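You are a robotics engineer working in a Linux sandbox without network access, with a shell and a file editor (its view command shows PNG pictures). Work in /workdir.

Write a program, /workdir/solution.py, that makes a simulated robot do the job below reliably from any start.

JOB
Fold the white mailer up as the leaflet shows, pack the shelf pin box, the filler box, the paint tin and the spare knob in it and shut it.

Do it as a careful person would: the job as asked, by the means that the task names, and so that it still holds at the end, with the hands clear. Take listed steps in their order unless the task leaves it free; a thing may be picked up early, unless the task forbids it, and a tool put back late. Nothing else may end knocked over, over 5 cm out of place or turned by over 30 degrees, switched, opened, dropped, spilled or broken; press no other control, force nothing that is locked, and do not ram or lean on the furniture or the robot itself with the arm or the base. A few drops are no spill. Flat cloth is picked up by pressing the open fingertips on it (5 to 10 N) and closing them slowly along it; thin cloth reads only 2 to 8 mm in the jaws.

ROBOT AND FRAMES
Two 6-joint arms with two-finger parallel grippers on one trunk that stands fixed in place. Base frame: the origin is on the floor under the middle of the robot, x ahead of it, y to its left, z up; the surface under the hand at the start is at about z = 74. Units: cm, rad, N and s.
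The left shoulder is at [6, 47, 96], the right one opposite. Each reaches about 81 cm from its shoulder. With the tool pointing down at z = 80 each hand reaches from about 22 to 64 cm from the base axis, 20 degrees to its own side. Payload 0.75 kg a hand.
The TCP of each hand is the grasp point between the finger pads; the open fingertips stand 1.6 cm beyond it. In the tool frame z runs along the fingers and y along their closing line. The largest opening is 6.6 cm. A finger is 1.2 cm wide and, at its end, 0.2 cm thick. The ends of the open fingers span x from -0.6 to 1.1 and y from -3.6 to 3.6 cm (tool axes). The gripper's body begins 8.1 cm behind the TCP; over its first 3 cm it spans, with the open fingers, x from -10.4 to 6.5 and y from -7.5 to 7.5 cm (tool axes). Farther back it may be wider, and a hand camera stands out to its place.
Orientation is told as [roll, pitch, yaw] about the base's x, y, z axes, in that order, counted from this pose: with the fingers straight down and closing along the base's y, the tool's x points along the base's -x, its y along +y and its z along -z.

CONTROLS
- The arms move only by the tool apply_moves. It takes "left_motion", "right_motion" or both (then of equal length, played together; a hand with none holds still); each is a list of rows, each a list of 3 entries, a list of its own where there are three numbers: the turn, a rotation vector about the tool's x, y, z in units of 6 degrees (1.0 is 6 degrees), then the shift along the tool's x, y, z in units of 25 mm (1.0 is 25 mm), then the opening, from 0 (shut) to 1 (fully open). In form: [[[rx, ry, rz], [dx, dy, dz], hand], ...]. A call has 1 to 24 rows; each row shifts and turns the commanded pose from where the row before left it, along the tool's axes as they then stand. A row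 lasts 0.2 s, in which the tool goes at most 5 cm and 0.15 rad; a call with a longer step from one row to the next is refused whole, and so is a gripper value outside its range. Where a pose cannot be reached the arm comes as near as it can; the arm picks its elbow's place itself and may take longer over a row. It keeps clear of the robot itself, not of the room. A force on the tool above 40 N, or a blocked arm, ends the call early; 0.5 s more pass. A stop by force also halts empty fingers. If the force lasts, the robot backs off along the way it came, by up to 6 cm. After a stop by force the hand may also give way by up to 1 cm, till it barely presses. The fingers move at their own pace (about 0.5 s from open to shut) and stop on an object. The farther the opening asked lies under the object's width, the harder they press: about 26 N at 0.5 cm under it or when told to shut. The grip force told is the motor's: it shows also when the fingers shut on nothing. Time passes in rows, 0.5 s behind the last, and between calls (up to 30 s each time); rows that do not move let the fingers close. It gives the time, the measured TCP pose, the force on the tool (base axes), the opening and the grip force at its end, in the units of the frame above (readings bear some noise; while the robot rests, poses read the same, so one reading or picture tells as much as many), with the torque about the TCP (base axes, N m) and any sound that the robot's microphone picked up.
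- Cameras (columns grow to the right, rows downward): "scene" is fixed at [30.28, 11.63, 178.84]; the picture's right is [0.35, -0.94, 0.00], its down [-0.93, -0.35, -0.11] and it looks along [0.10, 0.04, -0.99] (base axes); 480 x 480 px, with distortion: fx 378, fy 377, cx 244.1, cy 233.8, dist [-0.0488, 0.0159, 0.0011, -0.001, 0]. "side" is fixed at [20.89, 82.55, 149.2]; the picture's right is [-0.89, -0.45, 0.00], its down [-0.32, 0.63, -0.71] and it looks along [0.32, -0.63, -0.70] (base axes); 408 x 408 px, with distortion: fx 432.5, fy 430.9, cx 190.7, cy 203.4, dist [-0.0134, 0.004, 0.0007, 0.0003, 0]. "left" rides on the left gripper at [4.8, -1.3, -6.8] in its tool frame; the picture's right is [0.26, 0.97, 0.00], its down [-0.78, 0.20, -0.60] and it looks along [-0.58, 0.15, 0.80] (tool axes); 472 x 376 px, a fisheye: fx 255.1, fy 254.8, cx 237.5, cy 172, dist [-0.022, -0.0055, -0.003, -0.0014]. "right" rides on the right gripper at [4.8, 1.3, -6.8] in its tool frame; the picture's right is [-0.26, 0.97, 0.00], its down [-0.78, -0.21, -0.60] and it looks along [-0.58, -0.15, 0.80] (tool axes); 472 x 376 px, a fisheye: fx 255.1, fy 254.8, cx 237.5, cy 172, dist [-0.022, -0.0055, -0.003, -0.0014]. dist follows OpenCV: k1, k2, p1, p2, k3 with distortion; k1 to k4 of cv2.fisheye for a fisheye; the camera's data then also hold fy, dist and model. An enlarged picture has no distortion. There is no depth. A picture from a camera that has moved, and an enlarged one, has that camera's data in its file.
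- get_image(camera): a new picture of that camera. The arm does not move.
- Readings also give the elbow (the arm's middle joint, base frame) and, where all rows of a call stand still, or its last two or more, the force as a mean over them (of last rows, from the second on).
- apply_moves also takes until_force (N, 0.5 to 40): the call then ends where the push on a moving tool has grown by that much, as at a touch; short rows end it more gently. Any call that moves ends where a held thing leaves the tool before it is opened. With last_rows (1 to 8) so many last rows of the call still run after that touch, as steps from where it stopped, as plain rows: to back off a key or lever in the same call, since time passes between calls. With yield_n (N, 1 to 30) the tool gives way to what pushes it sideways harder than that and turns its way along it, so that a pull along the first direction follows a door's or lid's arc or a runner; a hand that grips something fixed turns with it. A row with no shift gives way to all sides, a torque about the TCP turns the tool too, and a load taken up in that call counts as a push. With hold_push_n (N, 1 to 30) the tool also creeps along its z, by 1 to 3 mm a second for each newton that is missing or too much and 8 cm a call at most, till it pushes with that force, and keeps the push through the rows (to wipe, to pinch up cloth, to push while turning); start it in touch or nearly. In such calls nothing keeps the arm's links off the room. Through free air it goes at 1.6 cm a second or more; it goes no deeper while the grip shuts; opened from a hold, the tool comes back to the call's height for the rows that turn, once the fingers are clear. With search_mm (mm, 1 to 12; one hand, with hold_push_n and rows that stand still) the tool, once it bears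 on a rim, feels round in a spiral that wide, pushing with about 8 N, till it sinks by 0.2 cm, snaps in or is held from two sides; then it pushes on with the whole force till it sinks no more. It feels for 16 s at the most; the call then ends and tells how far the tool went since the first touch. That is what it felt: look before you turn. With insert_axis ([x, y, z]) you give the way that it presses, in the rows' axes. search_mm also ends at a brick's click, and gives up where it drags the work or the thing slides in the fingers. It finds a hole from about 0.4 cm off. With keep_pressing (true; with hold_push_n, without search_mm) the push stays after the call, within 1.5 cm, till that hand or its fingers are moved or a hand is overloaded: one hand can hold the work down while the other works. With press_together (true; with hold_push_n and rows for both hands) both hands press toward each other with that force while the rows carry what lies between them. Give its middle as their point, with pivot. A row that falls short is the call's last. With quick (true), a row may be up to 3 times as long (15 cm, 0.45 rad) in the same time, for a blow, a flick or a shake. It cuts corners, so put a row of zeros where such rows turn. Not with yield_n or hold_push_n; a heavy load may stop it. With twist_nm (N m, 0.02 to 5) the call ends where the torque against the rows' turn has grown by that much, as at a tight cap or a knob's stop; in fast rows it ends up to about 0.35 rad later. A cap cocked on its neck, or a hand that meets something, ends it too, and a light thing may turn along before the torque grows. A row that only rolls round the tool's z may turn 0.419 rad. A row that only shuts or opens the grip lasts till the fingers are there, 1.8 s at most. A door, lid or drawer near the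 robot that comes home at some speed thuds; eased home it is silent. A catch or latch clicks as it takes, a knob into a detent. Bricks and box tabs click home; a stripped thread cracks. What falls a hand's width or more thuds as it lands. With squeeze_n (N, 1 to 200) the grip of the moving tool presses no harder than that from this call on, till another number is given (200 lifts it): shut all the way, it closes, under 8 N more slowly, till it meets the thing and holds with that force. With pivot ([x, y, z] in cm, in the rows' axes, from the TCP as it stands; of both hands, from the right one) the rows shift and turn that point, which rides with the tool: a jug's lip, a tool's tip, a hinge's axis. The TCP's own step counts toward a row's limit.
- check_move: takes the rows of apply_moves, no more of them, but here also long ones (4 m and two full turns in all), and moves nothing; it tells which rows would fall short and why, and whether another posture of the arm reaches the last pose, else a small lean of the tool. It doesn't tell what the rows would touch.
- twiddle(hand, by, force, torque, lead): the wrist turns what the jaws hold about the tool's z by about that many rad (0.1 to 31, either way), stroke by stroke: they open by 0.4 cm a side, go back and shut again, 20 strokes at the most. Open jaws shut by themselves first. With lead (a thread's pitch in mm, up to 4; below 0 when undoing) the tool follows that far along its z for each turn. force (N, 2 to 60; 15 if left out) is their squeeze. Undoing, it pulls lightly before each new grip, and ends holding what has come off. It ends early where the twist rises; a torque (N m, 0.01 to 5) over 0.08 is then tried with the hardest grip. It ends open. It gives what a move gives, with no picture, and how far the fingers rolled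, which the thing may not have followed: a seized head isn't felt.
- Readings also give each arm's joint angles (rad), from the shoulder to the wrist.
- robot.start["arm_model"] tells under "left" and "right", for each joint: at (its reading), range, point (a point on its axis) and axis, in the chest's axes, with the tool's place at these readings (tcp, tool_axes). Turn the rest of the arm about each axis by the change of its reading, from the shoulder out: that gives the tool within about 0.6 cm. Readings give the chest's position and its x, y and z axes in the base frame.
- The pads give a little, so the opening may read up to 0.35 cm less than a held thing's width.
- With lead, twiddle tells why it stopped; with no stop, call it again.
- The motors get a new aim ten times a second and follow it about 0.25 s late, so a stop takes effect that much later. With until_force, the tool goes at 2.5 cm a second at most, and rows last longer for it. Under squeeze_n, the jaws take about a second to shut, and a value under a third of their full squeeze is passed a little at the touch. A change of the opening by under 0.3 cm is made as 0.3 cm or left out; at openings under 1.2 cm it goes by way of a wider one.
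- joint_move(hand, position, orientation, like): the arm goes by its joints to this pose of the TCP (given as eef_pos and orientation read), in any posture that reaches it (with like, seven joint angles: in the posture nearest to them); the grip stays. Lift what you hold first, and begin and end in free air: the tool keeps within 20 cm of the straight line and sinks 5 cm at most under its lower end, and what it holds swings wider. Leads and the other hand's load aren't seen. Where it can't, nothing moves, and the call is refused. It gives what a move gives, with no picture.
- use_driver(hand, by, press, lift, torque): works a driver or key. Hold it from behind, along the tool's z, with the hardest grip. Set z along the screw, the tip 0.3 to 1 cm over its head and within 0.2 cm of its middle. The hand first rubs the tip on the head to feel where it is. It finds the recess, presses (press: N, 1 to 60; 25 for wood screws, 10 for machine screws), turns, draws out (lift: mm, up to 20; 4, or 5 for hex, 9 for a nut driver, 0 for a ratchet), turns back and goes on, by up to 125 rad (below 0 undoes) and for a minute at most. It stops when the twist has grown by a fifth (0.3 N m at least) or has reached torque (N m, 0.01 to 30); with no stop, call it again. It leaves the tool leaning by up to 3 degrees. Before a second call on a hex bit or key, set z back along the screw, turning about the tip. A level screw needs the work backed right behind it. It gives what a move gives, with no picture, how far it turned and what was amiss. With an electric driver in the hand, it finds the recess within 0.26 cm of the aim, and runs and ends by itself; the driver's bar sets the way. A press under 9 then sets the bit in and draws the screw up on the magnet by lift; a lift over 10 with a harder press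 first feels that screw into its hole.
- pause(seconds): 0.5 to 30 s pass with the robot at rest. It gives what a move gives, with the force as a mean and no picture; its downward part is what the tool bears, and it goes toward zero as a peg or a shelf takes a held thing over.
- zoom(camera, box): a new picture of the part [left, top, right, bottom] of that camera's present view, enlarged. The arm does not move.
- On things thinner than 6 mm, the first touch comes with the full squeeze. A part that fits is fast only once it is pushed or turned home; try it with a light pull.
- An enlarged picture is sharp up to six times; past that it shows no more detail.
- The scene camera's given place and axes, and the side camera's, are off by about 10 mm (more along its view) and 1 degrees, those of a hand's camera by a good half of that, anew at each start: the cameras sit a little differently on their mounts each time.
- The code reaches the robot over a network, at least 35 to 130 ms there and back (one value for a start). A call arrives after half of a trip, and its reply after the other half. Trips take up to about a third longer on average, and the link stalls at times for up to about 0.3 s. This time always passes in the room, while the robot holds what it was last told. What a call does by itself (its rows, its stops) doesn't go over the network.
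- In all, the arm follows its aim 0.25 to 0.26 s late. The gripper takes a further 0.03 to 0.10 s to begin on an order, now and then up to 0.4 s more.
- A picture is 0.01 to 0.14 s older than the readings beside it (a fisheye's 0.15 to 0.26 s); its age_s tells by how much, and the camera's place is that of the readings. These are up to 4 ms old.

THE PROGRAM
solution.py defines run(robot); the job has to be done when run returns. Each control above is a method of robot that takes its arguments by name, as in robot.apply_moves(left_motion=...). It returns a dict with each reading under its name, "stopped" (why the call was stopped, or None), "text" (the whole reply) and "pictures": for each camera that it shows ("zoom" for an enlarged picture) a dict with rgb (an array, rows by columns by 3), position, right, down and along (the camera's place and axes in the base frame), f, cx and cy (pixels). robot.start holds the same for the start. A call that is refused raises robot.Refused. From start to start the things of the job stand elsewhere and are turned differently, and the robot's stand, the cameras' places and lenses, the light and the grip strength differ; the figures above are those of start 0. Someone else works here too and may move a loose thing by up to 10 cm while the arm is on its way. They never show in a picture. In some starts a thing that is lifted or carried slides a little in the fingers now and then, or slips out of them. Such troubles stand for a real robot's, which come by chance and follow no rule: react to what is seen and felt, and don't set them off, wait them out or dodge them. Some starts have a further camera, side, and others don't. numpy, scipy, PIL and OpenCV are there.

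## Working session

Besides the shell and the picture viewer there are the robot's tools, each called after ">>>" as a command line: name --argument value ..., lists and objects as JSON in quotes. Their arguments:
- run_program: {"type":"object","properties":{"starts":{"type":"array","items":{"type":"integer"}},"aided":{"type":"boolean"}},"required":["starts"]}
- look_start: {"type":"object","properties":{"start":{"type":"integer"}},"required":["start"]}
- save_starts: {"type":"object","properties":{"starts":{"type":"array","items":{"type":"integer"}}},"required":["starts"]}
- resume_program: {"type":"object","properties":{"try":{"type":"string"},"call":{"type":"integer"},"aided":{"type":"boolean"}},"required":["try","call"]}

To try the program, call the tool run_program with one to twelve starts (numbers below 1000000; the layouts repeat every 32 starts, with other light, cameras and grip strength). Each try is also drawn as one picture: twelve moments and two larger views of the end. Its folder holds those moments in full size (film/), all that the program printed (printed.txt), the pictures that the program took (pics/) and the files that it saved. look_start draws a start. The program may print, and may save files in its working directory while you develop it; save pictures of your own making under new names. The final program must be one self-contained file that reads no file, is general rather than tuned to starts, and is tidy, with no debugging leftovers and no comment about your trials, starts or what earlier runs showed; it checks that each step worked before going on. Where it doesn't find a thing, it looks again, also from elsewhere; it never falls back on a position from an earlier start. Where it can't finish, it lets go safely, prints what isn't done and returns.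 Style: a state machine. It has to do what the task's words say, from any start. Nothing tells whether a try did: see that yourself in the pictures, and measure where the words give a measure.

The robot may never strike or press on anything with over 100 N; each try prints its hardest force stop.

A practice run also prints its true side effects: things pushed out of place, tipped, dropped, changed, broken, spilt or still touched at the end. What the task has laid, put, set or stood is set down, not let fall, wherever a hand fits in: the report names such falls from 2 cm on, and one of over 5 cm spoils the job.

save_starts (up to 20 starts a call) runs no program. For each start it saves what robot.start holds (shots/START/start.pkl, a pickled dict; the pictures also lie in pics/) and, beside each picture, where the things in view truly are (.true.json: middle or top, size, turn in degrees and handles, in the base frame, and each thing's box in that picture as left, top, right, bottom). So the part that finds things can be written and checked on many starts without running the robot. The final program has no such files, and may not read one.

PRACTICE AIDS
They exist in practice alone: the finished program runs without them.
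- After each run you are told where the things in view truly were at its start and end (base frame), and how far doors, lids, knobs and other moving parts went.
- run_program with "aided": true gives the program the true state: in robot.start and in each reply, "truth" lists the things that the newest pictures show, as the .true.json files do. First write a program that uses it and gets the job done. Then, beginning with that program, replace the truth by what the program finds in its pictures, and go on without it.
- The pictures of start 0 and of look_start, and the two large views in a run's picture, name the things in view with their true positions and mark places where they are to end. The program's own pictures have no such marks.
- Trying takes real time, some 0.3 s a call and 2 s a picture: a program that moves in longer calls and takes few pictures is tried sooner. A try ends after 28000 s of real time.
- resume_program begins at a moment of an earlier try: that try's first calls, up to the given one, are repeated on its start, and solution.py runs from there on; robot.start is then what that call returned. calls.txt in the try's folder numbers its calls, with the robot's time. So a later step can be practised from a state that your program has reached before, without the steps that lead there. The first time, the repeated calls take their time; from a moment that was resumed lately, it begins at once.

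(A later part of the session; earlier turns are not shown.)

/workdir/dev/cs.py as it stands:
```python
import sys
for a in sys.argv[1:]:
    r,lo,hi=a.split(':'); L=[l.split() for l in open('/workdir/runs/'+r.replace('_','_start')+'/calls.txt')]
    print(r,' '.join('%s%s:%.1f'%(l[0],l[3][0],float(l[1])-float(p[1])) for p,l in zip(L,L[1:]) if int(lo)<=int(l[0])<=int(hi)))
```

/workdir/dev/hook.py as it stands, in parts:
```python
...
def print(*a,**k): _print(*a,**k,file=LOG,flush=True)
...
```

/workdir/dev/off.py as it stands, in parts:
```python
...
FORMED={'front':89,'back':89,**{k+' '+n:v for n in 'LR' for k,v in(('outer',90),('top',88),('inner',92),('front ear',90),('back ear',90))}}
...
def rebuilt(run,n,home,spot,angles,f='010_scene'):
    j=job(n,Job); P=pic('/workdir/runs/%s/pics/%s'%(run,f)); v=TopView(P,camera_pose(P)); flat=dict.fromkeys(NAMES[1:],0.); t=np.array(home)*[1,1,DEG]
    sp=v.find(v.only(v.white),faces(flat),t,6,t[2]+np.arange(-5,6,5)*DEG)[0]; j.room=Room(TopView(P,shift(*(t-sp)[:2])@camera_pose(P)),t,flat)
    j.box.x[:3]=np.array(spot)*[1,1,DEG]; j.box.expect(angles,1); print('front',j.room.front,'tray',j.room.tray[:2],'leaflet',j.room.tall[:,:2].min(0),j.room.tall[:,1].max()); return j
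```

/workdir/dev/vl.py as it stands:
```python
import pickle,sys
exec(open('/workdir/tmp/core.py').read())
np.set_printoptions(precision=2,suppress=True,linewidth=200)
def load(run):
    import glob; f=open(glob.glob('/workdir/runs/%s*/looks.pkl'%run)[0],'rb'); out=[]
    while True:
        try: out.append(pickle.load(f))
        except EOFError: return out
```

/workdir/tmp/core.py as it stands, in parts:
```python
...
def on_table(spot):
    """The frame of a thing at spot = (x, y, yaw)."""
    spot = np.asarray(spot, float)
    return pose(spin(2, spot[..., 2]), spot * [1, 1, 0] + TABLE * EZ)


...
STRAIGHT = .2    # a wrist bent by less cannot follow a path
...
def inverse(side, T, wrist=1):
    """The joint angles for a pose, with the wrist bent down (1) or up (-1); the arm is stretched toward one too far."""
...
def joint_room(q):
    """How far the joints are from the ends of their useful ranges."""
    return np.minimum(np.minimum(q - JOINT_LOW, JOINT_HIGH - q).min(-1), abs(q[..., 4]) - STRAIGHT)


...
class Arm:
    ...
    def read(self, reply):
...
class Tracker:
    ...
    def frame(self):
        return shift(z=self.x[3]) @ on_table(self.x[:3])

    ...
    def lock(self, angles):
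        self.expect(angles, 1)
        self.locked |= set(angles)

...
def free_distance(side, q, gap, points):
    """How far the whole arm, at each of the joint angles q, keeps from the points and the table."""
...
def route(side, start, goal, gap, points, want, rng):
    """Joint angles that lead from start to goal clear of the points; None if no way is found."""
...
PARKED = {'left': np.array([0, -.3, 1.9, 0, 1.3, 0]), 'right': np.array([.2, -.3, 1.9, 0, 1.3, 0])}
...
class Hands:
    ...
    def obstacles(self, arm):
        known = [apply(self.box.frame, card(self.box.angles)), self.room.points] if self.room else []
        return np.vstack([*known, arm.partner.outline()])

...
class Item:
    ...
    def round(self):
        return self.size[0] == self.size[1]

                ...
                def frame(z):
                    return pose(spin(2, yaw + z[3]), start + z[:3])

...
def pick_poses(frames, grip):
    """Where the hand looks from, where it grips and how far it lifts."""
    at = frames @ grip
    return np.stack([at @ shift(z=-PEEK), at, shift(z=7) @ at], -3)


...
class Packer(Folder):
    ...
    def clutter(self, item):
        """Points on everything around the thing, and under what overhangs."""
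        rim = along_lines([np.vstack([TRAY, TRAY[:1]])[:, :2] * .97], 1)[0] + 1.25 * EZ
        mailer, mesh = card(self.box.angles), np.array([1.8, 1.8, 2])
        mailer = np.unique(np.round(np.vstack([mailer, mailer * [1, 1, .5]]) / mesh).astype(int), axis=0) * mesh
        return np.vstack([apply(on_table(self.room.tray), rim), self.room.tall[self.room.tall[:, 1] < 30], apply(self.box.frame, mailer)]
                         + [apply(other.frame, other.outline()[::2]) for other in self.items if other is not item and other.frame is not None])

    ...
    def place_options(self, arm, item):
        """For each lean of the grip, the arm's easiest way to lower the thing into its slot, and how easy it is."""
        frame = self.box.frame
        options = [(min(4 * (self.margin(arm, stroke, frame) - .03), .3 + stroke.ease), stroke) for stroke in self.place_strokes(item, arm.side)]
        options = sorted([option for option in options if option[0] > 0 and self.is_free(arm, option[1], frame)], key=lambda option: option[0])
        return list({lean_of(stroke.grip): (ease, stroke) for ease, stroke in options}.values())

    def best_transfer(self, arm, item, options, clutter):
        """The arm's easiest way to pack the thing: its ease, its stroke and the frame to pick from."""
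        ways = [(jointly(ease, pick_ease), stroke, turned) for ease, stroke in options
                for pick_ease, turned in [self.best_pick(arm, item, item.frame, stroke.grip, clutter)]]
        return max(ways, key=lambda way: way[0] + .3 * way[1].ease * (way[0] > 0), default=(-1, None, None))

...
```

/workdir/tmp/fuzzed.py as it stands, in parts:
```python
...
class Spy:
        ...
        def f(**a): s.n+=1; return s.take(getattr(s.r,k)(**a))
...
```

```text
truly, at the end (base frame, cm): white mailer middle [47.5, 13.0, 74.2], turned -49.0 degrees; shelf pin box middle [49.5, 10.3, 75.3], turned 41.0 degrees; white mailer inside top [47.8, 13.3, 74.3], turned -49.0 degrees; filler box middle [44.5, 16.7, 75.2], turned 43.0 degrees; paint tin middle [49.3, 14.9, 75.4], turned 36.0 degrees; spare knob middle [46.1, 12.9, 75.4], turned 39.0 degrees; white mailer left wall top middle [42.0, 19.5, 79.9], turned to 93.2 degrees (shut 90.0, open 0.0); white mailer left back ear middle [44.2, 21.4, 76.9], turned to 89.5 degrees (shut 90.0, open 0.0); white mailer left outer wall middle [41.8, 19.7, 77.1], turned to 89.5 degrees (shut 90.0, open 0.0); white mailer left lid wing middle [42.7, 18.8, 77.6], turned to 94.0 degrees (shut 90.0, open 0.0); white mailer left inner wall middle [42.2, 19.2, 77.1], turned to 86.1 degrees (shut 90.0, open 0.0); white mailer left front ear middle [39.7, 17.5, 76.9], turned to 89.5 degrees (shut 90.0, open 0.0); shallow blue tray middle [49.1, -18.4, 74.7], turned -19.0 degrees; white mailer lid middle [47.6, 13.0, 79.7], turned to 91.2 degrees (shut 90.0, open 0.0); white mailer back wall middle [51.6, 16.5, 77.1], turned to 91.2 degrees (shut 90.0, open 0.0)
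truly, parts that move: white mailer front wall turns from 90 (shut) to 0 (open) degrees: 0 at the start, -1.7 to 140.3 on the way, 89.2 at the end; white mailer right front ear turns from 90 (shut) to 0 (open) degrees: -0 at the start, -10.5 to 159.8 on the way, 89.5 at the end; white mailer left front ear turns from 90 (shut) to 0 (open) degrees: -0 at the start, -10.7 to 160 on the way, 89.5 at the end; white mailer right outer wall turns from 90 (shut) to 0 (open) degrees: -0 at the start, -0 to 90.4 on the way, 89.6 at the end; white mailer right wall top turns from 90 (shut) to 0 (open) degrees: 0 at the start, -0.1 to 98.9 on the way, 95 at the end; white mailer right inner wall turns from 90 (shut) to 0 (open) degrees: 0 at the start, 0 to 106.9 on the way, 85.4 at the end; white mailer left outer wall turns from 90 (shut) to 0 (open) degrees: -0 at the start, -0.4 to 90.4 on the way, 89.5 at the end; white mailer back wall turns from 90 (shut) to 0 (open) degrees: -0 at the start, -0.3 to 138.5 on the way, 91.2 at the end
The mailer is folded, packed and shut.

start 138: the program ran to its end; ended at 1357 s after 690 calls; force stops 0; side effects: none; picture: runs/100_start138/film.png
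truly, at the start (base frame, cm): white mailer middle [51.5, 25.9, 74.1], turned -1.0 degrees; shelf pin box middle [52.0, -13.5, 75.4], turned 147.0 degrees; white mailer inside top [51.5, 26.3, 74.3], turned -1.0 degrees; filler box middle [46.4, -8.3, 75.3], turned -130.0 degrees; paint tin middle [57.8, -5.9, 75.5], turned 143.0 degrees; spare knob middle [52.1, -1.0, 75.5], turned 143.0 degrees; white mailer left front ear middle [40.5, 17.9, 74.1], turned to -0.0 degrees (shut 90.0, open 0.0); white mailer left wall top middle [36.6, 26.2, 74.1], turned to -0.0 degrees (shut 90.0, open 0.0); white mailer left outer wall middle [39.8, 26.1, 74.1], turned to -0.0 degrees (shut 90.0, open 0.0); white mailer left inner wall middle [33.4, 26.2, 74.1], turned to -0.0 degrees (shut 90.0, open 0.0); white mailer left back ear middle [40.8, 34.3, 74.1], turned to 0.0 degrees (shut 90.0, open 0.0); white mailer front wall middle [51.4, 17.7, 74.1], turned to 0.0 degrees (shut 90.0, open 0.0); shallow blue tray middle [52.0, -7.5, 74.7], turned 143.0 degrees; white mailer back wall middle [51.7, 34.2, 74.1], turned to -0.0 degrees (shut 90.0, open 0.0); white mailer left lid wing middle [42.0, 42.6, 74.1], turned to 0.0 degrees (shut 90.0, open 0.0); white mailer right front ear middle [62.3, 17.6, 74.1], turned to -0.0 degrees (shut 90.0, open 0.0)
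truly, at the end (base frame, cm): white mailer middle [46.0, 20.6, 74.1], turned -41.0 degrees; shelf pin box middle [48.2, 18.0, 75.3], turned -133.0 degrees; white mailer inside top [46.3, 20.9, 74.3], turned -41.0 degrees; filler box middle [42.7, 24.2, 75.2], turned 49.0 degrees; paint tin middle [47.1, 23.0, 75.4], turned -77.0 degrees; spare knob middle [43.8, 20.7, 75.4], turned -122.0 degrees; white mailer left wall top middle [39.5, 26.1, 79.9], turned to 93.1 degrees (shut 90.0, open 0.0); white mailer left back ear middle [41.5, 28.4, 76.9], turned to 89.5 degrees (shut 90.0, open 0.0); white mailer left outer wall middle [39.3, 26.4, 77.1], turned to 89.5 degrees (shut 90.0, open 0.0); white mailer left lid wing middle [40.3, 25.5, 77.6], turned to 94.8 degrees (shut 90.0, open 0.0); white mailer left inner wall middle [39.8, 25.9, 77.1], turned to 86.2 degrees (shut 90.0, open 0.0); white mailer left front ear middle [37.6, 23.8, 76.9], turned to 89.5 degrees (shut 90.0, open 0.0); white mailer lid middle [46.0, 20.6, 79.7], turned to 91.2 degrees (shut 90.0, open 0.0); white mailer back wall middle [49.5, 24.6, 77.1], turned to 91.3 degrees (shut 90.0, open 0.0); white mailer tuck flap middle [42.7, 16.7, 76.9], turned to 88.3 degrees (shut 90.0, open 0.0); white mailer front wall middle [42.5, 16.5, 77.0], turned to 89.1 degrees (shut 90.0, open 0.0)
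truly, parts that move: white mailer left front ear turns from 90 (shut) to 0 (open) degrees: -0 at the start, -10.7 to 155.2 on the way, 89.5 at the end; white mailer left wall top turns from 90 (shut) to 0 (open) degrees: -0 at the start, -0.1 to 99.2 on the way, 93.1 at the end; white mailer left outer wall turns from 90 (shut) to 0 (open) degrees: -0 at the start, -0 to 90.4 on the way, 89.5 at the end; white mailer left inner wall turns from 90 (shut) to 0 (open) degrees: -0 at the start, -0 to 100.1 on the way, 86.2 at the end; white mailer left back ear turns from 90 (shut) to 0 (open) degrees: 0 at the start, -7.4 to 144.5 on the way, 89.5 at the end; white mailer front wall turns from 90 (shut) to 0 (open) degrees: 0 at the start, 0 to 140.3 on the way, 89.1 at the end; white mailer back wall turns from 90 (shut) to 0 (open) degrees: -0 at the start, -0.4 to 138.7 on the way, 91.3 at the end; white mailer left lid wing turns from 90 (shut) to 0 (open) degrees: 0 at the start, 0 to 162 on the way, 94.8 at the end
Trouble while packing the things: the paint tin is not between the fingers
The mailer is folded, packed and shut.

start 139: the program ran to its end; ended at 1183 s after 637 calls; force stops 0; side effects: none; picture: runs/100_start139/film.png
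truly, at the start (base frame, cm): white mailer middle [38.5, 36.0, 74.1], turned -126.0 degrees; shelf pin box middle [33.7, -15.0, 75.4], turned 79.0 degrees; white mailer inside top [38.8, 35.8, 74.3], turned -126.0 degrees; filler box middle [36.4, -7.7, 75.3], turned 162.0 degrees; paint tin middle [43.0, -17.4, 75.5], turned 75.0 degrees; spare knob middle [45.3, -10.2, 75.5], turned 75.0 degrees; white mailer back wall middle [45.2, 31.1, 74.1], turned to -0.0 degrees (shut 90.0, open 0.0); white mailer right back ear middle [38.6, 22.5, 74.1], turned to 0.0 degrees (shut 90.0, open 0.0); white mailer right outer wall middle [31.5, 26.6, 74.1], turned to -0.0 degrees (shut 90.0, open 0.0); white mailer lid middle [51.7, 26.3, 74.1], turned to -0.0 degrees (shut 90.0, open 0.0); white mailer left back ear middle [51.5, 39.9, 74.1], turned to 0.0 degrees (shut 90.0, open 0.0); white mailer front wall middle [31.8, 40.9, 74.1], turned to 0.0 degrees (shut 90.0, open 0.0); white mailer left outer wall middle [45.5, 45.5, 74.1], turned to -0.0 degrees (shut 90.0, open 0.0); white mailer right wall top middle [29.6, 24.0, 74.1], turned to 0.0 degrees (shut 90.0, open 0.0); white mailer right lid wing middle [45.9, 18.3, 74.1], turned to 0.0 degrees (shut 90.0, open 0.0); white mailer left lid wing middle [57.6, 34.1, 74.1], turned to 0.0 degrees (shut 90.0, open 0.0)
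truly, at the end (base frame, cm): white mailer middle [46.1, 14.3, 74.2], turned 145.0 degrees; shelf pin box middle [42.4, 16.3, 75.3], turned 56.0 degrees; white mailer inside top [45.9, 14.0, 74.3], turned 145.0 degrees; filler box middle [49.9, 11.4, 75.2], turned -126.0 degrees; paint tin middle [44.8, 11.7, 75.4], turned -90.0 degrees; white mailer right wall top middle [39.1, 19.2, 79.9], turned to 94.2 degrees (shut 90.0, open 0.0); white mailer right front ear middle [40.9, 21.7, 76.9], turned to 89.5 degrees (shut 90.0, open 0.0); white mailer right outer wall middle [38.9, 19.4, 77.1], turned to 89.5 degrees (shut 90.0, open 0.0); white mailer right lid wing middle [40.0, 18.6, 77.6], turned to 95.7 degrees (shut 90.0, open 0.0); white mailer right inner wall middle [39.5, 19.0, 77.1], turned to 85.1 degrees (shut 90.0, open 0.0); white mailer right back ear middle [37.5, 16.7, 76.9], turned to 89.5 degrees (shut 90.0, open 0.0); white mailer front wall middle [49.2, 18.8, 77.0], turned to 89.2 degrees (shut 90.0, open 0.0); white mailer tuck flap middle [49.1, 18.5, 77.0], turned to 88.6 degrees (shut 90.0, open 0.0); shallow blue tray middle [38.2, -12.7, 74.7], turned 74.0 degrees; white mailer lid middle [46.1, 14.3, 79.7], turned to 90.9 degrees (shut 90.0, open 0.0)
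truly, parts that move: white mailer back wall turns from 90 (shut) to 0 (open) degrees: -0 at the start, -0.2 to 137.6 on the way, 91.3 at the end; white mailer right back ear turns from 90 (shut) to 0 (open) degrees: 0 at the start, -3.7 to 156.3 on the way, 89.5 at the end; white mailer right outer wall turns from 90 (shut) to 0 (open) degrees: -0 at the start, -0 to 90.5 on the way, 89.5 at the end; white mailer lid turns from 90 (shut) to 0 (open) degrees: -0 at the start, -4 to 91.2 on the way, 90.9 at the end; white mailer left back ear turns from 90 (shut) to 0 (open) degrees: 0 at the start, -1.4 to 153.9 on the way, 89.5 at the end; white mailer front wall turns from 90 (shut) to 0 (open) degrees: 0 at the start, 0 to 138.9 on the way, 89.2 at the end; white mailer left outer wall turns from 90 (shut) to 0 (open) degrees: -0 at the start, -0 to 90.4 on the way, 89.6 at the end; white mailer right wall top turns from 90 (shut) to 0 (open) degrees: 0 at the start, -0.2 to 98.7 on the way, 94.2 at the end
The mailer is folded, packed and shut.

start 140: the program ran to its end; ended at 1305 s after 680 calls; force stops 0; side effects: none; picture: runs/100_start140/film.png
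truly, at the start (base frame, cm): white mailer middle [37.9, 25.6, 74.1], turned -151.0 degrees; shelf pin box middle [34.0, -23.4, 75.4], turned 123.0 degrees; white mailer inside top [38.1, 25.2, 74.3], turned -151.0 degrees; filler box middle [31.0, -16.3, 75.3], turned -154.0 degrees; paint tin middle [42.4, -18.7, 75.5], turned 119.0 degrees; spare knob middle [39.1, -11.9, 75.5], turned 119.0 degrees; shallow blue tray middle [36.4, -17.8, 74.7], turned 119.0 degrees; white mailer right back ear middle [32.4, 13.2, 74.1], turned to 0.0 degrees (shut 90.0, open 0.0); white mailer right outer wall middle [27.7, 19.9, 74.1], turned to -0.0 degrees (shut 90.0, open 0.0); white mailer right wall top middle [24.8, 18.3, 74.1], turned to -0.0 degrees (shut 90.0, open 0.0); white mailer right lid wing middle [37.4, 6.4, 74.1], turned to 0.0 degrees (shut 90.0, open 0.0); white mailer back wall middle [42.0, 18.3, 74.1], turned to -0.0 degrees (shut 90.0, open 0.0); white mailer right inner wall middle [22.1, 16.7, 74.1], turned to -0.0 degrees (shut 90.0, open 0.0); white mailer lid middle [45.9, 11.2, 74.1], turned to -0.0 degrees (shut 90.0, open 0.0); white mailer right front ear middle [24.5, 27.4, 74.1], turned to -0.0 degrees (shut 90.0, open 0.0); white mailer front wall middle [33.9, 32.8, 74.1], turned to 0.0 degrees (shut 90.0, open 0.0)
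truly, at the end (base frame, cm): white mailer middle [48.1, 13.0, 74.2], turned -48.0 degrees; shelf pin box middle [50.3, 10.6, 75.3], turned -137.0 degrees; white mailer inside top [48.4, 13.3, 74.3], turned -48.0 degrees; filler box middle [45.2, 17.0, 75.2], turned -136.0 degrees; paint tin middle [49.5, 15.5, 75.4], turned 75.0 degrees; white mailer left wall top middle [42.4, 19.3, 79.9], turned to 93.1 degrees (shut 90.0, open 0.0); shallow blue tray middle [36.8, -17.8, 74.7], turned 119.0 degrees; white mailer left back ear middle [44.6, 21.3, 76.9], turned to 89.5 degrees (shut 90.0, open 0.0); white mailer left outer wall middle [42.1, 19.6, 77.1], turned to 89.5 degrees (shut 90.0, open 0.0); white mailer left lid wing middle [43.1, 18.6, 77.6], turned to 96.0 degrees (shut 90.0, open 0.0); white mailer left inner wall middle [42.6, 19.0, 77.1], turned to 86.2 degrees (shut 90.0, open 0.0); white mailer left front ear middle [40.1, 17.3, 76.9], turned to 89.5 degrees (shut 90.0, open 0.0); white mailer lid middle [48.1, 13.1, 79.7], turned to 91.2 degrees (shut 90.0, open 0.0); white mailer back wall middle [52.0, 16.6, 77.1], turned to 91.3 degrees (shut 90.0, open 0.0)
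truly, parts that move: white mailer right back ear turns from 90 (shut) to 0 (open) degrees: 0 at the start, -7.3 to 147 on the way, 89.5 at the end; white mailer right outer wall turns from 90 (shut) to 0 (open) degrees: -0 at the start, -0 to 90.4 on the way, 89.6 at the end; white mailer right wall top turns from 90 (shut) to 0 (open) degrees: -0 at the start, -0.2 to 99.4 on the way, 95 at the end; white mailer right lid wing turns from 90 (shut) to 0 (open) degrees: 0 at the start, -0.6 to 152.7 on the way, 89.2 at the end; white mailer back wall turns from 90 (shut) to 0 (open) degrees: -0 at the start, -0.3 to 138.7 on the way, 91.3 at the end; white mailer right inner wall turns from 90 (shut) to 0 (open) degrees: -0 at the start, -0.2 to 109.3 on the way, 85.4 at the end; white mailer lid turns from 90 (shut) to 0 (open) degrees: -0 at the start, -4.8 to 91.2 on the way, 91.2 at the end; white mailer right front ear turns from 90 (shut) to 0 (open) degrees: -0 at the start, -9.5 to 153 on the way, 89.5 at the end
The mailer is folded, packed and shut.

start 141: the program ran to its end; ended at 1240 s after 644 calls; force stops 0; side effects: none; picture: runs/100_start141/film.png
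truly, at the start (base frame, cm): white mailer middle [43.0, 25.9, 74.1], turned -58.0 degrees; shelf pin box middle [39.9, -3.1, 75.4], turned -75.0 degrees; white mailer inside top [43.4, 26.1, 74.3], turned -58.0 degrees; filler box middle [40.6, -10.8, 75.3], turned 8.0 degrees; paint tin middle [30.5, -4.9, 75.5], turned -79.0 degrees; spare knob middle [31.5, -12.3, 75.5], turned -79.0 degrees; white mailer front wall middle [36.0, 21.5, 74.1], turned to 0.0 degrees (shut 90.0, open 0.0); white mailer right outer wall middle [49.3, 15.9, 74.1], turned to -0.0 degrees (shut 90.0, open 0.0); white mailer back wall middle [50.1, 30.3, 74.1], turned to -0.0 degrees (shut 90.0, open 0.0); white mailer right front ear middle [41.9, 12.3, 74.1], turned to -0.0 degrees (shut 90.0, open 0.0); white mailer right back ear middle [55.7, 21.0, 74.1], turned to 0.0 degrees (shut 90.0, open 0.0); white mailer right wall top middle [51.0, 13.2, 74.1], turned to 0.0 degrees (shut 90.0, open 0.0); white mailer left outer wall middle [36.8, 35.8, 74.1], turned to -0.0 degrees (shut 90.0, open 0.0); white mailer left front ear middle [30.3, 30.7, 74.1], turned to -0.0 degrees (shut 90.0, open 0.0); white mailer right inner wall middle [52.7, 10.5, 74.1], turned to 0.0 degrees (shut 90.0, open 0.0); white mailer left back ear middle [44.2, 39.4, 74.1], turned to 0.0 degrees (shut 90.0, open 0.0)
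truly, at the end (base frame, cm): white mailer middle [44.9, 15.0, 74.2], turned 134.0 degrees; shelf pin box middle [42.4, 17.9, 75.3], turned -135.0 degrees; white mailer inside top [44.6, 14.7, 74.3], turned 134.0 degrees; filler box middle [48.1, 11.7, 75.2], turned -136.0 degrees; paint tin middle [43.9, 12.4, 75.4], turned -112.0 degrees; spare knob middle [46.2, 15.2, 75.4], turned -147.0 degrees; white mailer right wall top middle [38.9, 21.1, 79.9], turned to 93.3 degrees (shut 90.0, open 0.0); white mailer right outer wall middle [38.7, 21.4, 77.1], turned to 89.5 degrees (shut 90.0, open 0.0); white mailer right lid wing middle [39.5, 20.5, 77.6], turned to 90.1 degrees (shut 90.0, open 0.0); white mailer right inner wall middle [39.2, 20.9, 77.1], turned to 86.0 degrees (shut 90.0, open 0.0); white mailer right back ear middle [36.8, 19.1, 76.9], turned to 89.5 degrees (shut 90.0, open 0.0); white mailer front wall middle [48.8, 18.8, 77.0], turned to 89.3 degrees (shut 90.0, open 0.0); white mailer tuck flap middle [48.6, 18.6, 76.9], turned to 88.2 degrees (shut 90.0, open 0.0); white mailer lid middle [44.8, 15.0, 79.7], turned to 91.4 degrees (shut 90.0, open 0.0)
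truly, parts that move: white mailer front wall turns from 90 (shut) to 0 (open) degrees: 0 at the start, 0 to 138 on the way, 89.3 at the end; white mailer right outer wall turns from 90 (shut) to 0 (open) degrees: -0 at the start, -0.2 to 90.5 on the way, 89.5 at the end; white mailer back wall turns from 90 (shut) to 0 (open) degrees: -0 at the start, -0.2 to 137.1 on the way, 91.2 at the end; white mailer right front ear turns from 90 (shut) to 0 (open) degrees: -0 at the start, -5.8 to 166.5 on the way, 89.8 at the end; white mailer right back ear turns from 90 (shut) to 0 (open) degrees: 0 at the start, -1.4 to 157.7 on the way, 89.5 at the end; white mailer right wall top turns from 90 (shut) to 0 (open) degrees: 0 at the start, -0.2 to 99.1 on the way, 93.3 at the end; white mailer left outer wall turns from 90 (shut) to 0 (open) degrees: -0 at the start, -0 to 90.4 on the way, 89.6 at the end; white mailer left front ear turns from 90 (shut) to 0 (open) degrees: -0 at the start, -3.9 to 153.2 on the way, 89.5 at the end
The mailer is folded, packed and shut.

start 142: the program ran to its end; ended at 1298 s after 673 calls; force stops 0; side effects: none; picture: runs/100_start142/film.png
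truly, at the start (base frame, cm): white mailer middle [44.6, 30.2, 74.1], turned -60.0 degrees; shelf pin box middle [51.1, -9.5, 75.4], turned -177.0 degrees; white mailer inside top [44.9, 30.4, 74.3], turned -60.0 degrees; filler box middle [43.4, -8.5, 75.3], turned -94.0 degrees; paint tin middle [51.3, 0.1, 75.5], turned 179.0 degrees; spare knob middle [43.8, 0.7, 75.5], turned 179.0 degrees; white mailer back wall middle [51.7, 34.4, 74.1], turned to -0.0 degrees (shut 90.0, open 0.0); white mailer front wall middle [37.4, 26.1, 74.1], turned to 0.0 degrees (shut 90.0, open 0.0); white mailer right outer wall middle [50.5, 20.1, 74.1], turned to -0.0 degrees (shut 90.0, open 0.0); white mailer left outer wall middle [38.6, 40.4, 74.1], turned to -0.0 degrees (shut 90.0, open 0.0); white mailer right back ear middle [57.1, 25.0, 74.1], turned to 0.0 degrees (shut 90.0, open 0.0); white mailer left back ear middle [46.1, 43.7, 74.1], turned to 0.0 degrees (shut 90.0, open 0.0); white mailer right front ear middle [43.0, 16.7, 74.1], turned to -0.0 degrees (shut 90.0, open 0.0); shallow blue tray middle [47.5, -4.6, 74.7], turned 179.0 degrees; white mailer right wall top middle [52.1, 17.3, 74.1], turned to 0.0 degrees (shut 90.0, open 0.0); white mailer left front ear middle [32.0, 35.5, 74.1], turned to -0.0 degrees (shut 90.0, open 0.0)
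truly, at the end (base frame, cm): white mailer middle [41.5, 20.7, 74.2], turned 149.0 degrees; shelf pin box middle [38.6, 23.0, 75.3], turned -120.0 degrees; white mailer inside top [41.3, 20.4, 74.3], turned 149.0 degrees; filler box middle [44.6, 18.4, 75.2], turned -122.0 degrees; paint tin middle [40.7, 18.2, 75.4], turned -137.0 degrees; spare knob middle [43.3, 22.4, 75.4], turned 50.0 degrees; white mailer right wall top middle [34.2, 25.1, 79.9], turned to 93.1 degrees (shut 90.0, open 0.0); white mailer right front ear middle [35.8, 27.8, 76.9], turned to 89.5 degrees (shut 90.0, open 0.0); white mailer right lid wing middle [35.0, 24.6, 77.6], turned to 92.2 degrees (shut 90.0, open 0.0); white mailer right outer wall middle [33.9, 25.3, 77.1], turned to 89.5 degrees (shut 90.0, open 0.0); white mailer right inner wall middle [34.6, 24.9, 77.1], turned to 86.2 degrees (shut 90.0, open 0.0); white mailer front wall middle [44.3, 25.4, 77.0], turned to 89.2 degrees (shut 90.0, open 0.0); white mailer tuck flap middle [44.2, 25.1, 77.0], turned to 88.5 degrees (shut 90.0, open 0.0); white mailer lid middle [41.5, 20.7, 79.7], turned to 91.1 degrees (shut 90.0, open 0.0); white mailer right back ear middle [32.7, 22.6, 76.9], turned to 89.5 degrees (shut 90.0, open 0.0); white mailer left wall top middle [48.8, 16.3, 79.9], turned to 95.0 degrees (shut 90.0, open 0.0)
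truly, parts that move: white mailer back wall turns from 90 (shut) to 0 (open) degrees: -0 at the start, -0.2 to 137.3 on the way, 91.3 at the end; white mailer front wall turns from 90 (shut) to 0 (open) degrees: 0 at the start, 0 to 137.8 on the way, 89.2 at the end; white mailer right outer wall turns from 90 (shut) to 0 (open) degrees: -0 at the start, -0.4 to 90.5 on the way, 89.5 at the end; white mailer left outer wall turns from 90 (shut) to 0 (open) degrees: -0 at the start, -0.6 to 90.4 on the way, 89.6 at the end; white mailer right back ear turns from 90 (shut) to 0 (open) degrees: 0 at the start, -1.4 to 155.6 on the way, 89.5 at the end; white mailer left back ear turns from 90 (shut) to 0 (open) degrees: 0 at the start, -3.3 to 157.6 on the way, 89.5 at the end; white mailer right front ear turns from 90 (shut) to 0 (open) degrees: -0 at the start, -5.3 to 154.8 on the way, 89.5 at the end; white mailer right wall top turns from 90 (shut) to 0 (open) degrees: 0 at the start, -0.1 to 98.9 on the way, 93.1 at the end
Trouble while folding the lid's wings: the mailer is not where it was expected
Trouble while folding the tuck flap: the mailer is not where it was expected
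The mailer is folded, packed and shut.

start 143: the program ran to its end; ended at 1383 s after 740 calls; force stops 0; side effects: none; picture: runs/100_start143/film.png
truly, at the start (base frame, cm): white mailer middle [32.9, 23.6, 74.1], turned -66.0 degrees; shelf pin box middle [37.4, -7.9, 75.4], turned -76.0 degrees; white mailer inside top [33.3, 23.8, 74.3], turned -66.0 degrees; filler box middle [37.9, -15.6, 75.3], turned 7.0 degrees; paint tin middle [27.9, -9.5, 75.5], turned -80.0 degrees; spare knob middle [28.8, -17.0, 75.5], turned -80.0 degrees; shallow blue tray middle [33.3, -12.4, 74.7], turned -80.0 degrees; white mailer right front ear middle [29.9, 10.4, 74.1], turned to -0.0 degrees (shut 90.0, open 0.0); white mailer right outer wall middle [37.7, 12.9, 74.1], turned to -0.0 degrees (shut 90.0, open 0.0); white mailer right wall top middle [39.1, 9.9, 74.1], turned to 0.0 degrees (shut 90.0, open 0.0); white mailer front wall middle [25.4, 20.2, 74.1], turned to 0.0 degrees (shut 90.0, open 0.0); white mailer right inner wall middle [40.4, 7.0, 74.1], turned to 0.0 degrees (shut 90.0, open 0.0); white mailer right back ear middle [44.8, 17.1, 74.1], turned to 0.0 degrees (shut 90.0, open 0.0); white mailer back wall middle [40.5, 27.0, 74.1], turned to -0.0 degrees (shut 90.0, open 0.0); white mailer left front ear middle [21.0, 30.2, 74.1], turned to -0.0 degrees (shut 90.0, open 0.0); white mailer left outer wall middle [28.1, 34.3, 74.1], turned to -0.0 degrees (shut 90.0, open 0.0)
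truly, at the end (base frame, cm): white mailer middle [44.5, 13.9, 74.2], turned 134.0 degrees; shelf pin box middle [42.1, 16.8, 75.3], turned 43.0 degrees; white mailer inside top [44.3, 13.7, 74.3], turned 134.0 degrees; filler box middle [47.8, 10.5, 75.2], turned 44.0 degrees; paint tin middle [43.1, 12.0, 75.4], turned 44.0 degrees; spare knob middle [46.4, 14.3, 75.4], turned -61.0 degrees; white mailer right wall top middle [38.6, 20.1, 79.9], turned to 94.1 degrees (shut 90.0, open 0.0); white mailer right front ear middle [40.8, 22.2, 76.9], turned to 89.5 degrees (shut 90.0, open 0.0); white mailer right outer wall middle [38.4, 20.3, 77.1], turned to 89.5 degrees (shut 90.0, open 0.0); white mailer right lid wing middle [39.2, 19.4, 77.6], turned to 91.6 degrees (shut 90.0, open 0.0); white mailer right inner wall middle [38.9, 19.8, 77.1], turned to 85.2 degrees (shut 90.0, open 0.0); white mailer right back ear middle [36.5, 18.0, 76.9], turned to 89.5 degrees (shut 90.0, open 0.0); white mailer front wall middle [48.4, 17.7, 77.0], turned to 89.2 degrees (shut 90.0, open 0.0); shallow blue tray middle [33.0, -12.9, 74.7], turned -79.0 degrees; white mailer tuck flap middle [48.2, 17.5, 77.0], turned to 88.4 degrees (shut 90.0, open 0.0); white mailer lid middle [44.5, 13.9, 79.7], turned to 91.1 degrees (shut 90.0, open 0.0)
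truly, parts that move: white mailer right front ear turns from 90 (shut) to 0 (open) degrees: -0 at the start, -5.8 to 155.9 on the way, 89.5 at the end; white mailer right outer wall turns from 90 (shut) to 0 (open) degrees: -0 at the start, -0 to 90.5 on the way, 89.5 at the end; white mailer right wall top turns from 90 (shut) to 0 (open) degrees: 0 at the start, -0.1 to 98 on the way, 94.1 at the end; white mailer front wall turns from 90 (shut) to 0 (open) degrees: 0 at the start, 0 to 138 on the way, 89.2 at the end; white mailer right inner wall turns from 90 (shut) to 0 (open) degrees: 0 at the start, -0.1 to 100.4 on the way, 85.2 at the end; white mailer right back ear turns from 90 (shut) to 0 (open) degrees: 0 at the start, -1.4 to 150.6 on the way, 89.5 at the end; white mailer back wall turns from 90 (shut) to 0 (open) degrees: -0 at the start, -0.2 to 137.1 on the way, 91.2 at the end; white mailer left front ear turns from 90 (shut) to 0 (open) degrees: -0 at the start, -3.7 to 149.6 on the way, 89.5 at the end
Trouble while turning the ears in: no free way for the left hand
The mailer is folded, packed and shut.
```

```bash
cd /workdir && cp solution.py keep/solution_100.py && cat src/50_plan.py && python dev/cs.py 100_132:560:800 | cut -c1-2600
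```

```text
# ---------------------------------------------------------------- planning

HAND_FRONT = 19.5    # no hand may come nearer to the robot's stand
ARM_RADIUS = 3.5


class Stroke:
    """A hand's way in the mailer's frame: poses, jaw gaps, the mailer's folds at each, and what the fingers may touch."""

    def __init__(self, poses, gaps, shapes, touch=(), **details):
        self.wrist = 1
        self.holds = None    # poses in which the right hand may hold the mailer meanwhile
        self.rest = {}       # the folds that the stroke should leave
        self.poses = np.array(poses)
        self.gaps = np.broadcast_to(gaps, len(poses))
        self.shapes = shapes if isinstance(shapes, list) else [shapes] * len(poses)
        self.touch = touch
        self.keys = np.unique(np.linspace(0, len(poses) - 1, 14).round().astype(int))
        self.__dict__.update(details)

    def other_wrist(self):
        twin = copy.copy(self)
        twin.wrist = -self.wrist
        return twin

    def clearance(self, side):
        """How far the hand keeps from the table and from the card that it is not meant to touch."""
        untouched = ~np.isin(CARD_OWNER, [INDEX[name] for name in self.touch])
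        least = apply(self.poses, body_corners(side))[..., 2].min()
        for k in self.keys:
            points = apply(inv(self.poses[k]), card(self.shapes[k]))
            least = min(least, body_distance(side, points).min() - HALF,
                        finger_distance(points[untouched], self.gaps[k]).min() - HALF + .5)
        return least


def stand_room(side, T):
    """How far hands at these poses keep from the robot's own stand."""
    corners = np.insert(np.vstack([body_corners(side), finger_corners(OPEN)]), 3, 1, 1)
    x, z = (corners @ T[..., axis, :].reshape(-1, 4).T for axis in (0, 2))
    return np.maximum(x - HAND_FRONT, z - 104).min(0).reshape(T.shape[:-2])


def reach_margin(side, poses, wrist):
    """How well an arm can follow poses (..., k, 4, 4) without a jump; positive if it can."""
    q = inverse(side, poses, wrist)
    margin = np.minimum(joint_room(q), stand_room(side, poses) / 20).min(-1)
    return np.where(abs(np.diff(q, axis=-2)).max((-1, -2), initial=0) < 1.2, margin, -1)


def arm_distance(side, q, points):
    elbow, wrist = elbow_and_wrist(side, q)
    return np.minimum(segment_distance(elbow, wrist, points).min(-1),
                      segment_distance(0 * elbow + SHOULDER[side], elbow, points).min(-1)) - ARM_RADIUS


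def free_distance(side, q, gap, points):
    """How far the whole arm, at each of the joint angles q, keeps from the points and the table."""
    T = forward(side, q)
    local = apply(inv(T), points)
    lowest = apply(T, np.vstack([body_corners(side), finger_corners(gap)]))[..., 2].min(-1) - TABLE
    return np.min([body_distance(side, local).min(-1), finger_distance(local, gap).min(-1),
                   arm_distance(side, q, points), lowest, stand_room(side, T) + 2.5], 0)


def route(side, start, goal, gap, points, want, rng):
    """Joint angles that lead from start to goal clear of the points; None if no way is found."""
    ends = free_distance(side, np.array([start, goal]), gap, points)
    tips = forward(side, np.array([start, goal]))

    def clear(way):
        steps = np.vstack([np.linspace(a, b, int(abs(b - a) @ [25, 25, 20, 10, 10, 6]) + 6) for a, b in zip(way, way[1:])])
        for q in (steps[5::16], steps[3::4], steps):
            near = np.linalg.norm(forward(side, q)[:, None, :3, 3] - tips[:, :3, 3], axis=-1)
            need = np.minimum(want, (ends - .15 + .15 * np.maximum(near - 4 * (ends < .6), 0)).min(1)) + 3 * (abs(q[:, 4]) < STRAIGHT - .1)
            if (free_distance(side, q, gap, points) < need).any():
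                return False
        return True

    if clear([start, goal]):
        return [goal]
    for _ in range(4):
        ways = []
        for size in np.repeat([4, 8, 13, 20, 28], 60):
            vias = [nudged(T @ shift(z=-rng.uniform(0, size / 2)),
                           np.r_[rng.normal(0, size / 4, 2), rng.uniform(0, size), rng.normal(0, size / 100, 3)]) for T in tips]
            vias = np.array([inverse(side, T, np.sign(q[4])) for T, q in zip(vias, (start, goal))])
            ways += [np.array([start, *v, goal]) for v in (vias, vias[:1], vias[1:]) if joint_room(v).min() > -.05]
        for way in sorted(ways, key=lambda way: np.linalg.norm(np.diff(way, axis=0) * [4, 4, 3, 1, 1.5, .7], axis=1).sum()):
            if clear(way):
                return list(way[1:])
    return None


SPOTS = np.stack(np.meshgrid(np.arange(26., 59, 2), np.arange(6., 63, 2), np.arange(-180, 180, 10) * DEG, indexing='ij'), -1)
SPOT_FRAMES = on_table(SPOTS)


def spot_cell(spot):
    cell = np.round((spot - SPOTS[0, 0, 0]) / [2, 2, 10 * DEG]).astype(int)
    return (*np.clip(cell[:2], 0, np.array(SPOTS.shape[:2]) - 1), cell[2] % SPOTS.shape[2])


def spread_from(start, cost, q):
    """The least cost of dragging from the start cell to each cell, and each cell's step back."""
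    steps = [(i, j, k) for i in (-1, 0, 1) for j in (-1, 0, 1) for k in (-1, 0, 1) if i or j or k]
    prices = []
    for step in steps:
        price = cost * np.linalg.norm(step) + np.where(abs(q - np.roll(q, step, (0, 1, 2))).max(-1) < 1, 0, np.inf)
        if step[0]:
            price[0 if step[0] > 0 else -1] = np.inf
        if step[1]:
            price[:, 0 if step[1] > 0 else -1] = np.inf
        prices.append(price)
    total, back = np.full(cost.shape, np.inf), np.zeros(cost.shape + (3,), int)
    total[start], changed = 0, True
    while changed:
        changed = False
        for step, price in zip(steps, prices):
            offer = np.roll(total, step, (0, 1, 2)) + price
            better = offer < total - 1e-6
            total[better], back[better] = offer[better], step
            changed |= better.any()
    return total, back
100_132 560a:3.4 561p:1.0 562g:0.0 563a:4.0 564a:2.5 565p:1.1 566g:0.0 567a:3.3 568a:5.9 569a:1.1 570a:1.8 571p:1.0 572g:0.1 573a:1.7 574a:1.1 575a:3.4 576a:1.3 577p:4.7 578j:0.8 579a:0.7 580a:0.9 581a:2.1 582a:2.2 583a:1.5 584a:1.2 585j:0.7 586a:1.4 587a:2.5 588a:2.9 589a:1.8 590p:1.0 591g:0.0 592a:3.8 593a:2.7 594p:1.2 595g:0.1 596a:4.0 597a:5.9 598a:1.0 599a:2.1 600p:1.0 601g:0.1 602a:2.3 603a:1.1 604a:3.5 605a:1.4 606p:4.6 607j:0.9 608a:0.8 609a:0.9 610a:2.2 611a:2.2 612a:1.5 613a:1.2 614j:0.7 615a:1.4 616a:2.6 617a:4.3 618p:1.1 619g:0.0 620a:3.6 621a:2.3 622p:1.1 623g:0.3 624a:3.3 625a:5.9 626a:1.3 627a:1.9 628p:1.1 629g:0.0 630a:2.2 631a:1.2 632a:3.7 633a:1.5 634p:4.8 635j:0.7 636a:0.8 637a:0.7 638a:2.2 639a:0.9 640a:1.6 641a:1.5 642a:1.2 643j:0.7 644a:1.4 645a:2.0 646a:5.2 647a:1.9 648p:1.1 649g:0.0 650a:3.3 651a:4.0 652p:1.0 653g:0.1 654a:5.2 655a:5.8 656a:1.7 657a:1.7 658p:1.1 659g:0.0 660a:2.2 661a:1.2 662a:3.5 663a:1.4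 664p:4.7 665j:0.7 666a:0.8 667a:0.7 668a:2.2 669a:1.8 670a:1.5 671a:1.1 672j:0.8 673a:1.4 674a:2.9 675a:3.9 676p:1.1 677g:0.0 678a:3.7 679a:3.9 680p:1.1 681g:0.0 682a:5.0 683a:5.7 684a:1.8 685p:1.0 686g:0.0 687a:2.2 688a:1.2 689a:3.3 690a:1.4 691a:2.8 692a:5.5 693a:5.2 694a:1.8 695p:1.0 696g:0.1 697a:1.4 698a:2.2 699a:1.0 700a:1.3 701a:1.6 702a:4.0 703p:1.1 704g:0.0 705a:1.9 706a:3.2 707a:2.5 708a:1.4 709a:1.1 710p:1.0 711g:0.1 712a:3.9 713a:2.4 714p:1.0 715g:0.0 716a:1.7 717a:1.1 718a:3.6 719a:1.3 720a:5.4 721a:1.3 722a:0.8 723a:2.1 724a:1.2 725a:1.5 726a:6.3 727a:4.3 728a:2.2 729p:1.0 730g:0.1 731a:1.9 732a:1.1 733a:3.3 734a:1.4 735a:2.7 736a:2.9 737a:2.4 738p:1.0 739g:0.1 740a:1.6 741a:2.2 742a:2.1 743a:1.6 744a:2.4 745a:5.2 746p:1.0 747g:0.1 748a:1.6 749a:1.1 750a:3.6 751a:1.4 752a:1.8 753a:0.7 754a:1.0 755a:2.1 756a:1.3 757a:1.6 758a:4.6 759a:5.9 760a:1.5 761a:1.9 762p:1.1 763g:0.0 764a:1.6 765a:1.1 766a:3.8 767a:1.3 768p:4.2 769j:0.7 770a:0.8 771a:0.7 772a:2.2 773a:2.2 774a:1.5 775a:1.1 776j:0.8 777a:1.4 778a:2.3 779a:5.0 780p:1.0 781g:0.1 782a:3.0 783a:3.3 784p:1.1 785g:0.0 786a:4.0 787a:5.8 788a:1.2 789a:1.7 790p:1.0 791g:0.1 792a:1.6 793a:1.1 794a:3.4 795a:1.3 796a:2.6 797a:2.8 798a:1.7 799p:1.0 800g:0.1
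```

View /workdir/runs/100_start132/film.png

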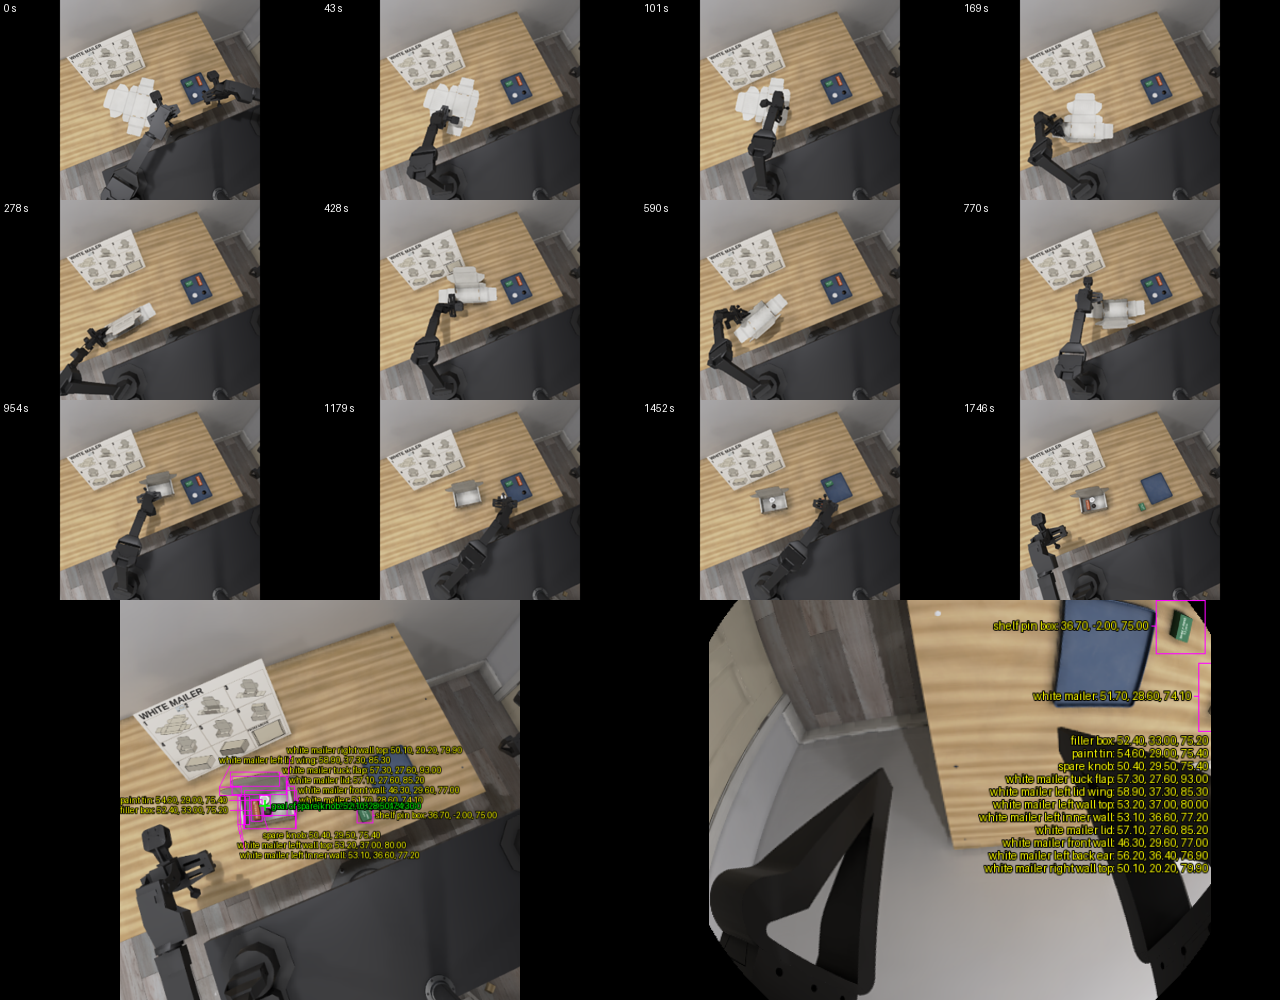

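```bash
cd /workdir && cat src/[1-8]*.py > tmp/core.py && ls runs/100_start132/pics | grep scene && cat > dev/q1.py <<'EOF'
exec(open('/workdir/dev/off.py').read())
j=rebuilt('100_start132',4,(48.7,24.7,-35),(51.7,28.6,-100),FORMED); j.box.lock(FORMED)
for a in j.arms.values(): a.q=a.aim=PARKED[a.side].copy()
for it in j.items[:3]: it.packed,it.frame=True,None
it=j.items[3]; it.frame=on_table([36.7,-2,np.pi]); arm=j.left
cl=j.clutter(it); ease,st,fr=j.best_transfer(arm,it,j.place_options(arm,it),cl); print(ease)
a=inverse('left',pick_poses(fr,st.grip)[2],1); b=inverse('left',j.box.frame@st.poses[0],1); pts=j.obstacles(arm)
print(a.round(2),b.round(2),joint_room(a),joint_room(b),STRAIGHT,free_distance('left',np.array([a,b]),3.6,pts))
print(free_distance('left',np.linspace(a,b,20),3.6,pts).round(1))
for want in (4.5,3.5,2.5):
    t=time.time(); print(want,[route('left',a,b,3.6,pts,want,np.random.default_rng(k)) is not None for k in range(5)],time.time()-t)
pickle.dump((a,b,pts),open('/workdir/tmp/q1.pkl','wb'))
EOF
OMP_NUM_THREADS=1 python dev/q1.py; grep -n "def joint_room" -A8 src/10_kin.py; grep -n "^LOW\|^HIGH\|^RANGE\|^STRAIGHT\|^LIMITS" src/10_kin.py
```

```text
000_scene.json
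000_scene.png
010_scene.json
010_scene.png
front 27.5 tray [ 45. -17.] leaflet [30.  9.] 60.0
0.0763749912345856
[-1.13  0.74  1.28  0.45  0.87 -1.41] [-0.5   0.24  2.01  0.07  0.44 -0.41] 0.4333453187951499 0.2350365307186738 0.2 [2.56 4.02]
[ 2.6  1.3  0.4  0.3 -0.1 -1.3 -2.8 -2.3 -2.7 -2.1 -2.9 -2.5 -1.1 -0.9 -0.2  0.4  0.9  2.2  3.4  4. ]
4.5 [False, True, True, True, True] 10.93250560760498
3.5 [True, True, True, True, True] 3.8640451431274414
2.5 [True, True, True, True, True] 3.4133529663085938
155:def joint_room(q):
156-    """How far the joints are from the ends of their useful ranges."""
157-    return np.minimum(np.minimum(q - JOINT_LOW, JOINT_HIGH - q).min(-1), abs(q[..., 4]) - STRAIGHT)
158-
159-
160-def tip_jacobian(side, q):
161-    return (forward(side, q + 1e-5 * np.eye(6))[:, :3, 3] - forward(side, q)[:3, 3]).T / 1e-5
162-
163-
124:STRAIGHT = .2    # a wrist bent by less cannot follow a path
```

```bash
cd /workdir && python - <<'EOF'
import cv2,numpy as np,glob
ims=[]
for s in (139,140):
    fs=sorted(glob.glob('runs/100_start%d/film/*'%s)); print([f.split('/')[-1] for f in fs][-8:])
    ps=sorted(glob.glob('runs/100_start%d/pics/*_left.png'%s))
    ims+=[cv2.resize(cv2.imread(p),(300,239),interpolation=cv2.INTER_AREA) for p in (ps[-8],ps[-7],ps[-6],ps[-1])]
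cv2.imwrite('tmp/pk.png',np.vstack([np.hstack(ims[:4]),np.hstack(ims[4:])]))
EOF
```

```text
['04_180s.png', '05_283s.png', '06_400s.png', '07_614s.png', '08_721s.png', '09_846s.png', '10_1042s.png', '11_1183s.png']
['04_188s.png', '05_313s.png', '06_437s.png', '07_684s.png', '08_801s.png', '09_941s.png', '10_1162s.png', '11_1305s.png']
```

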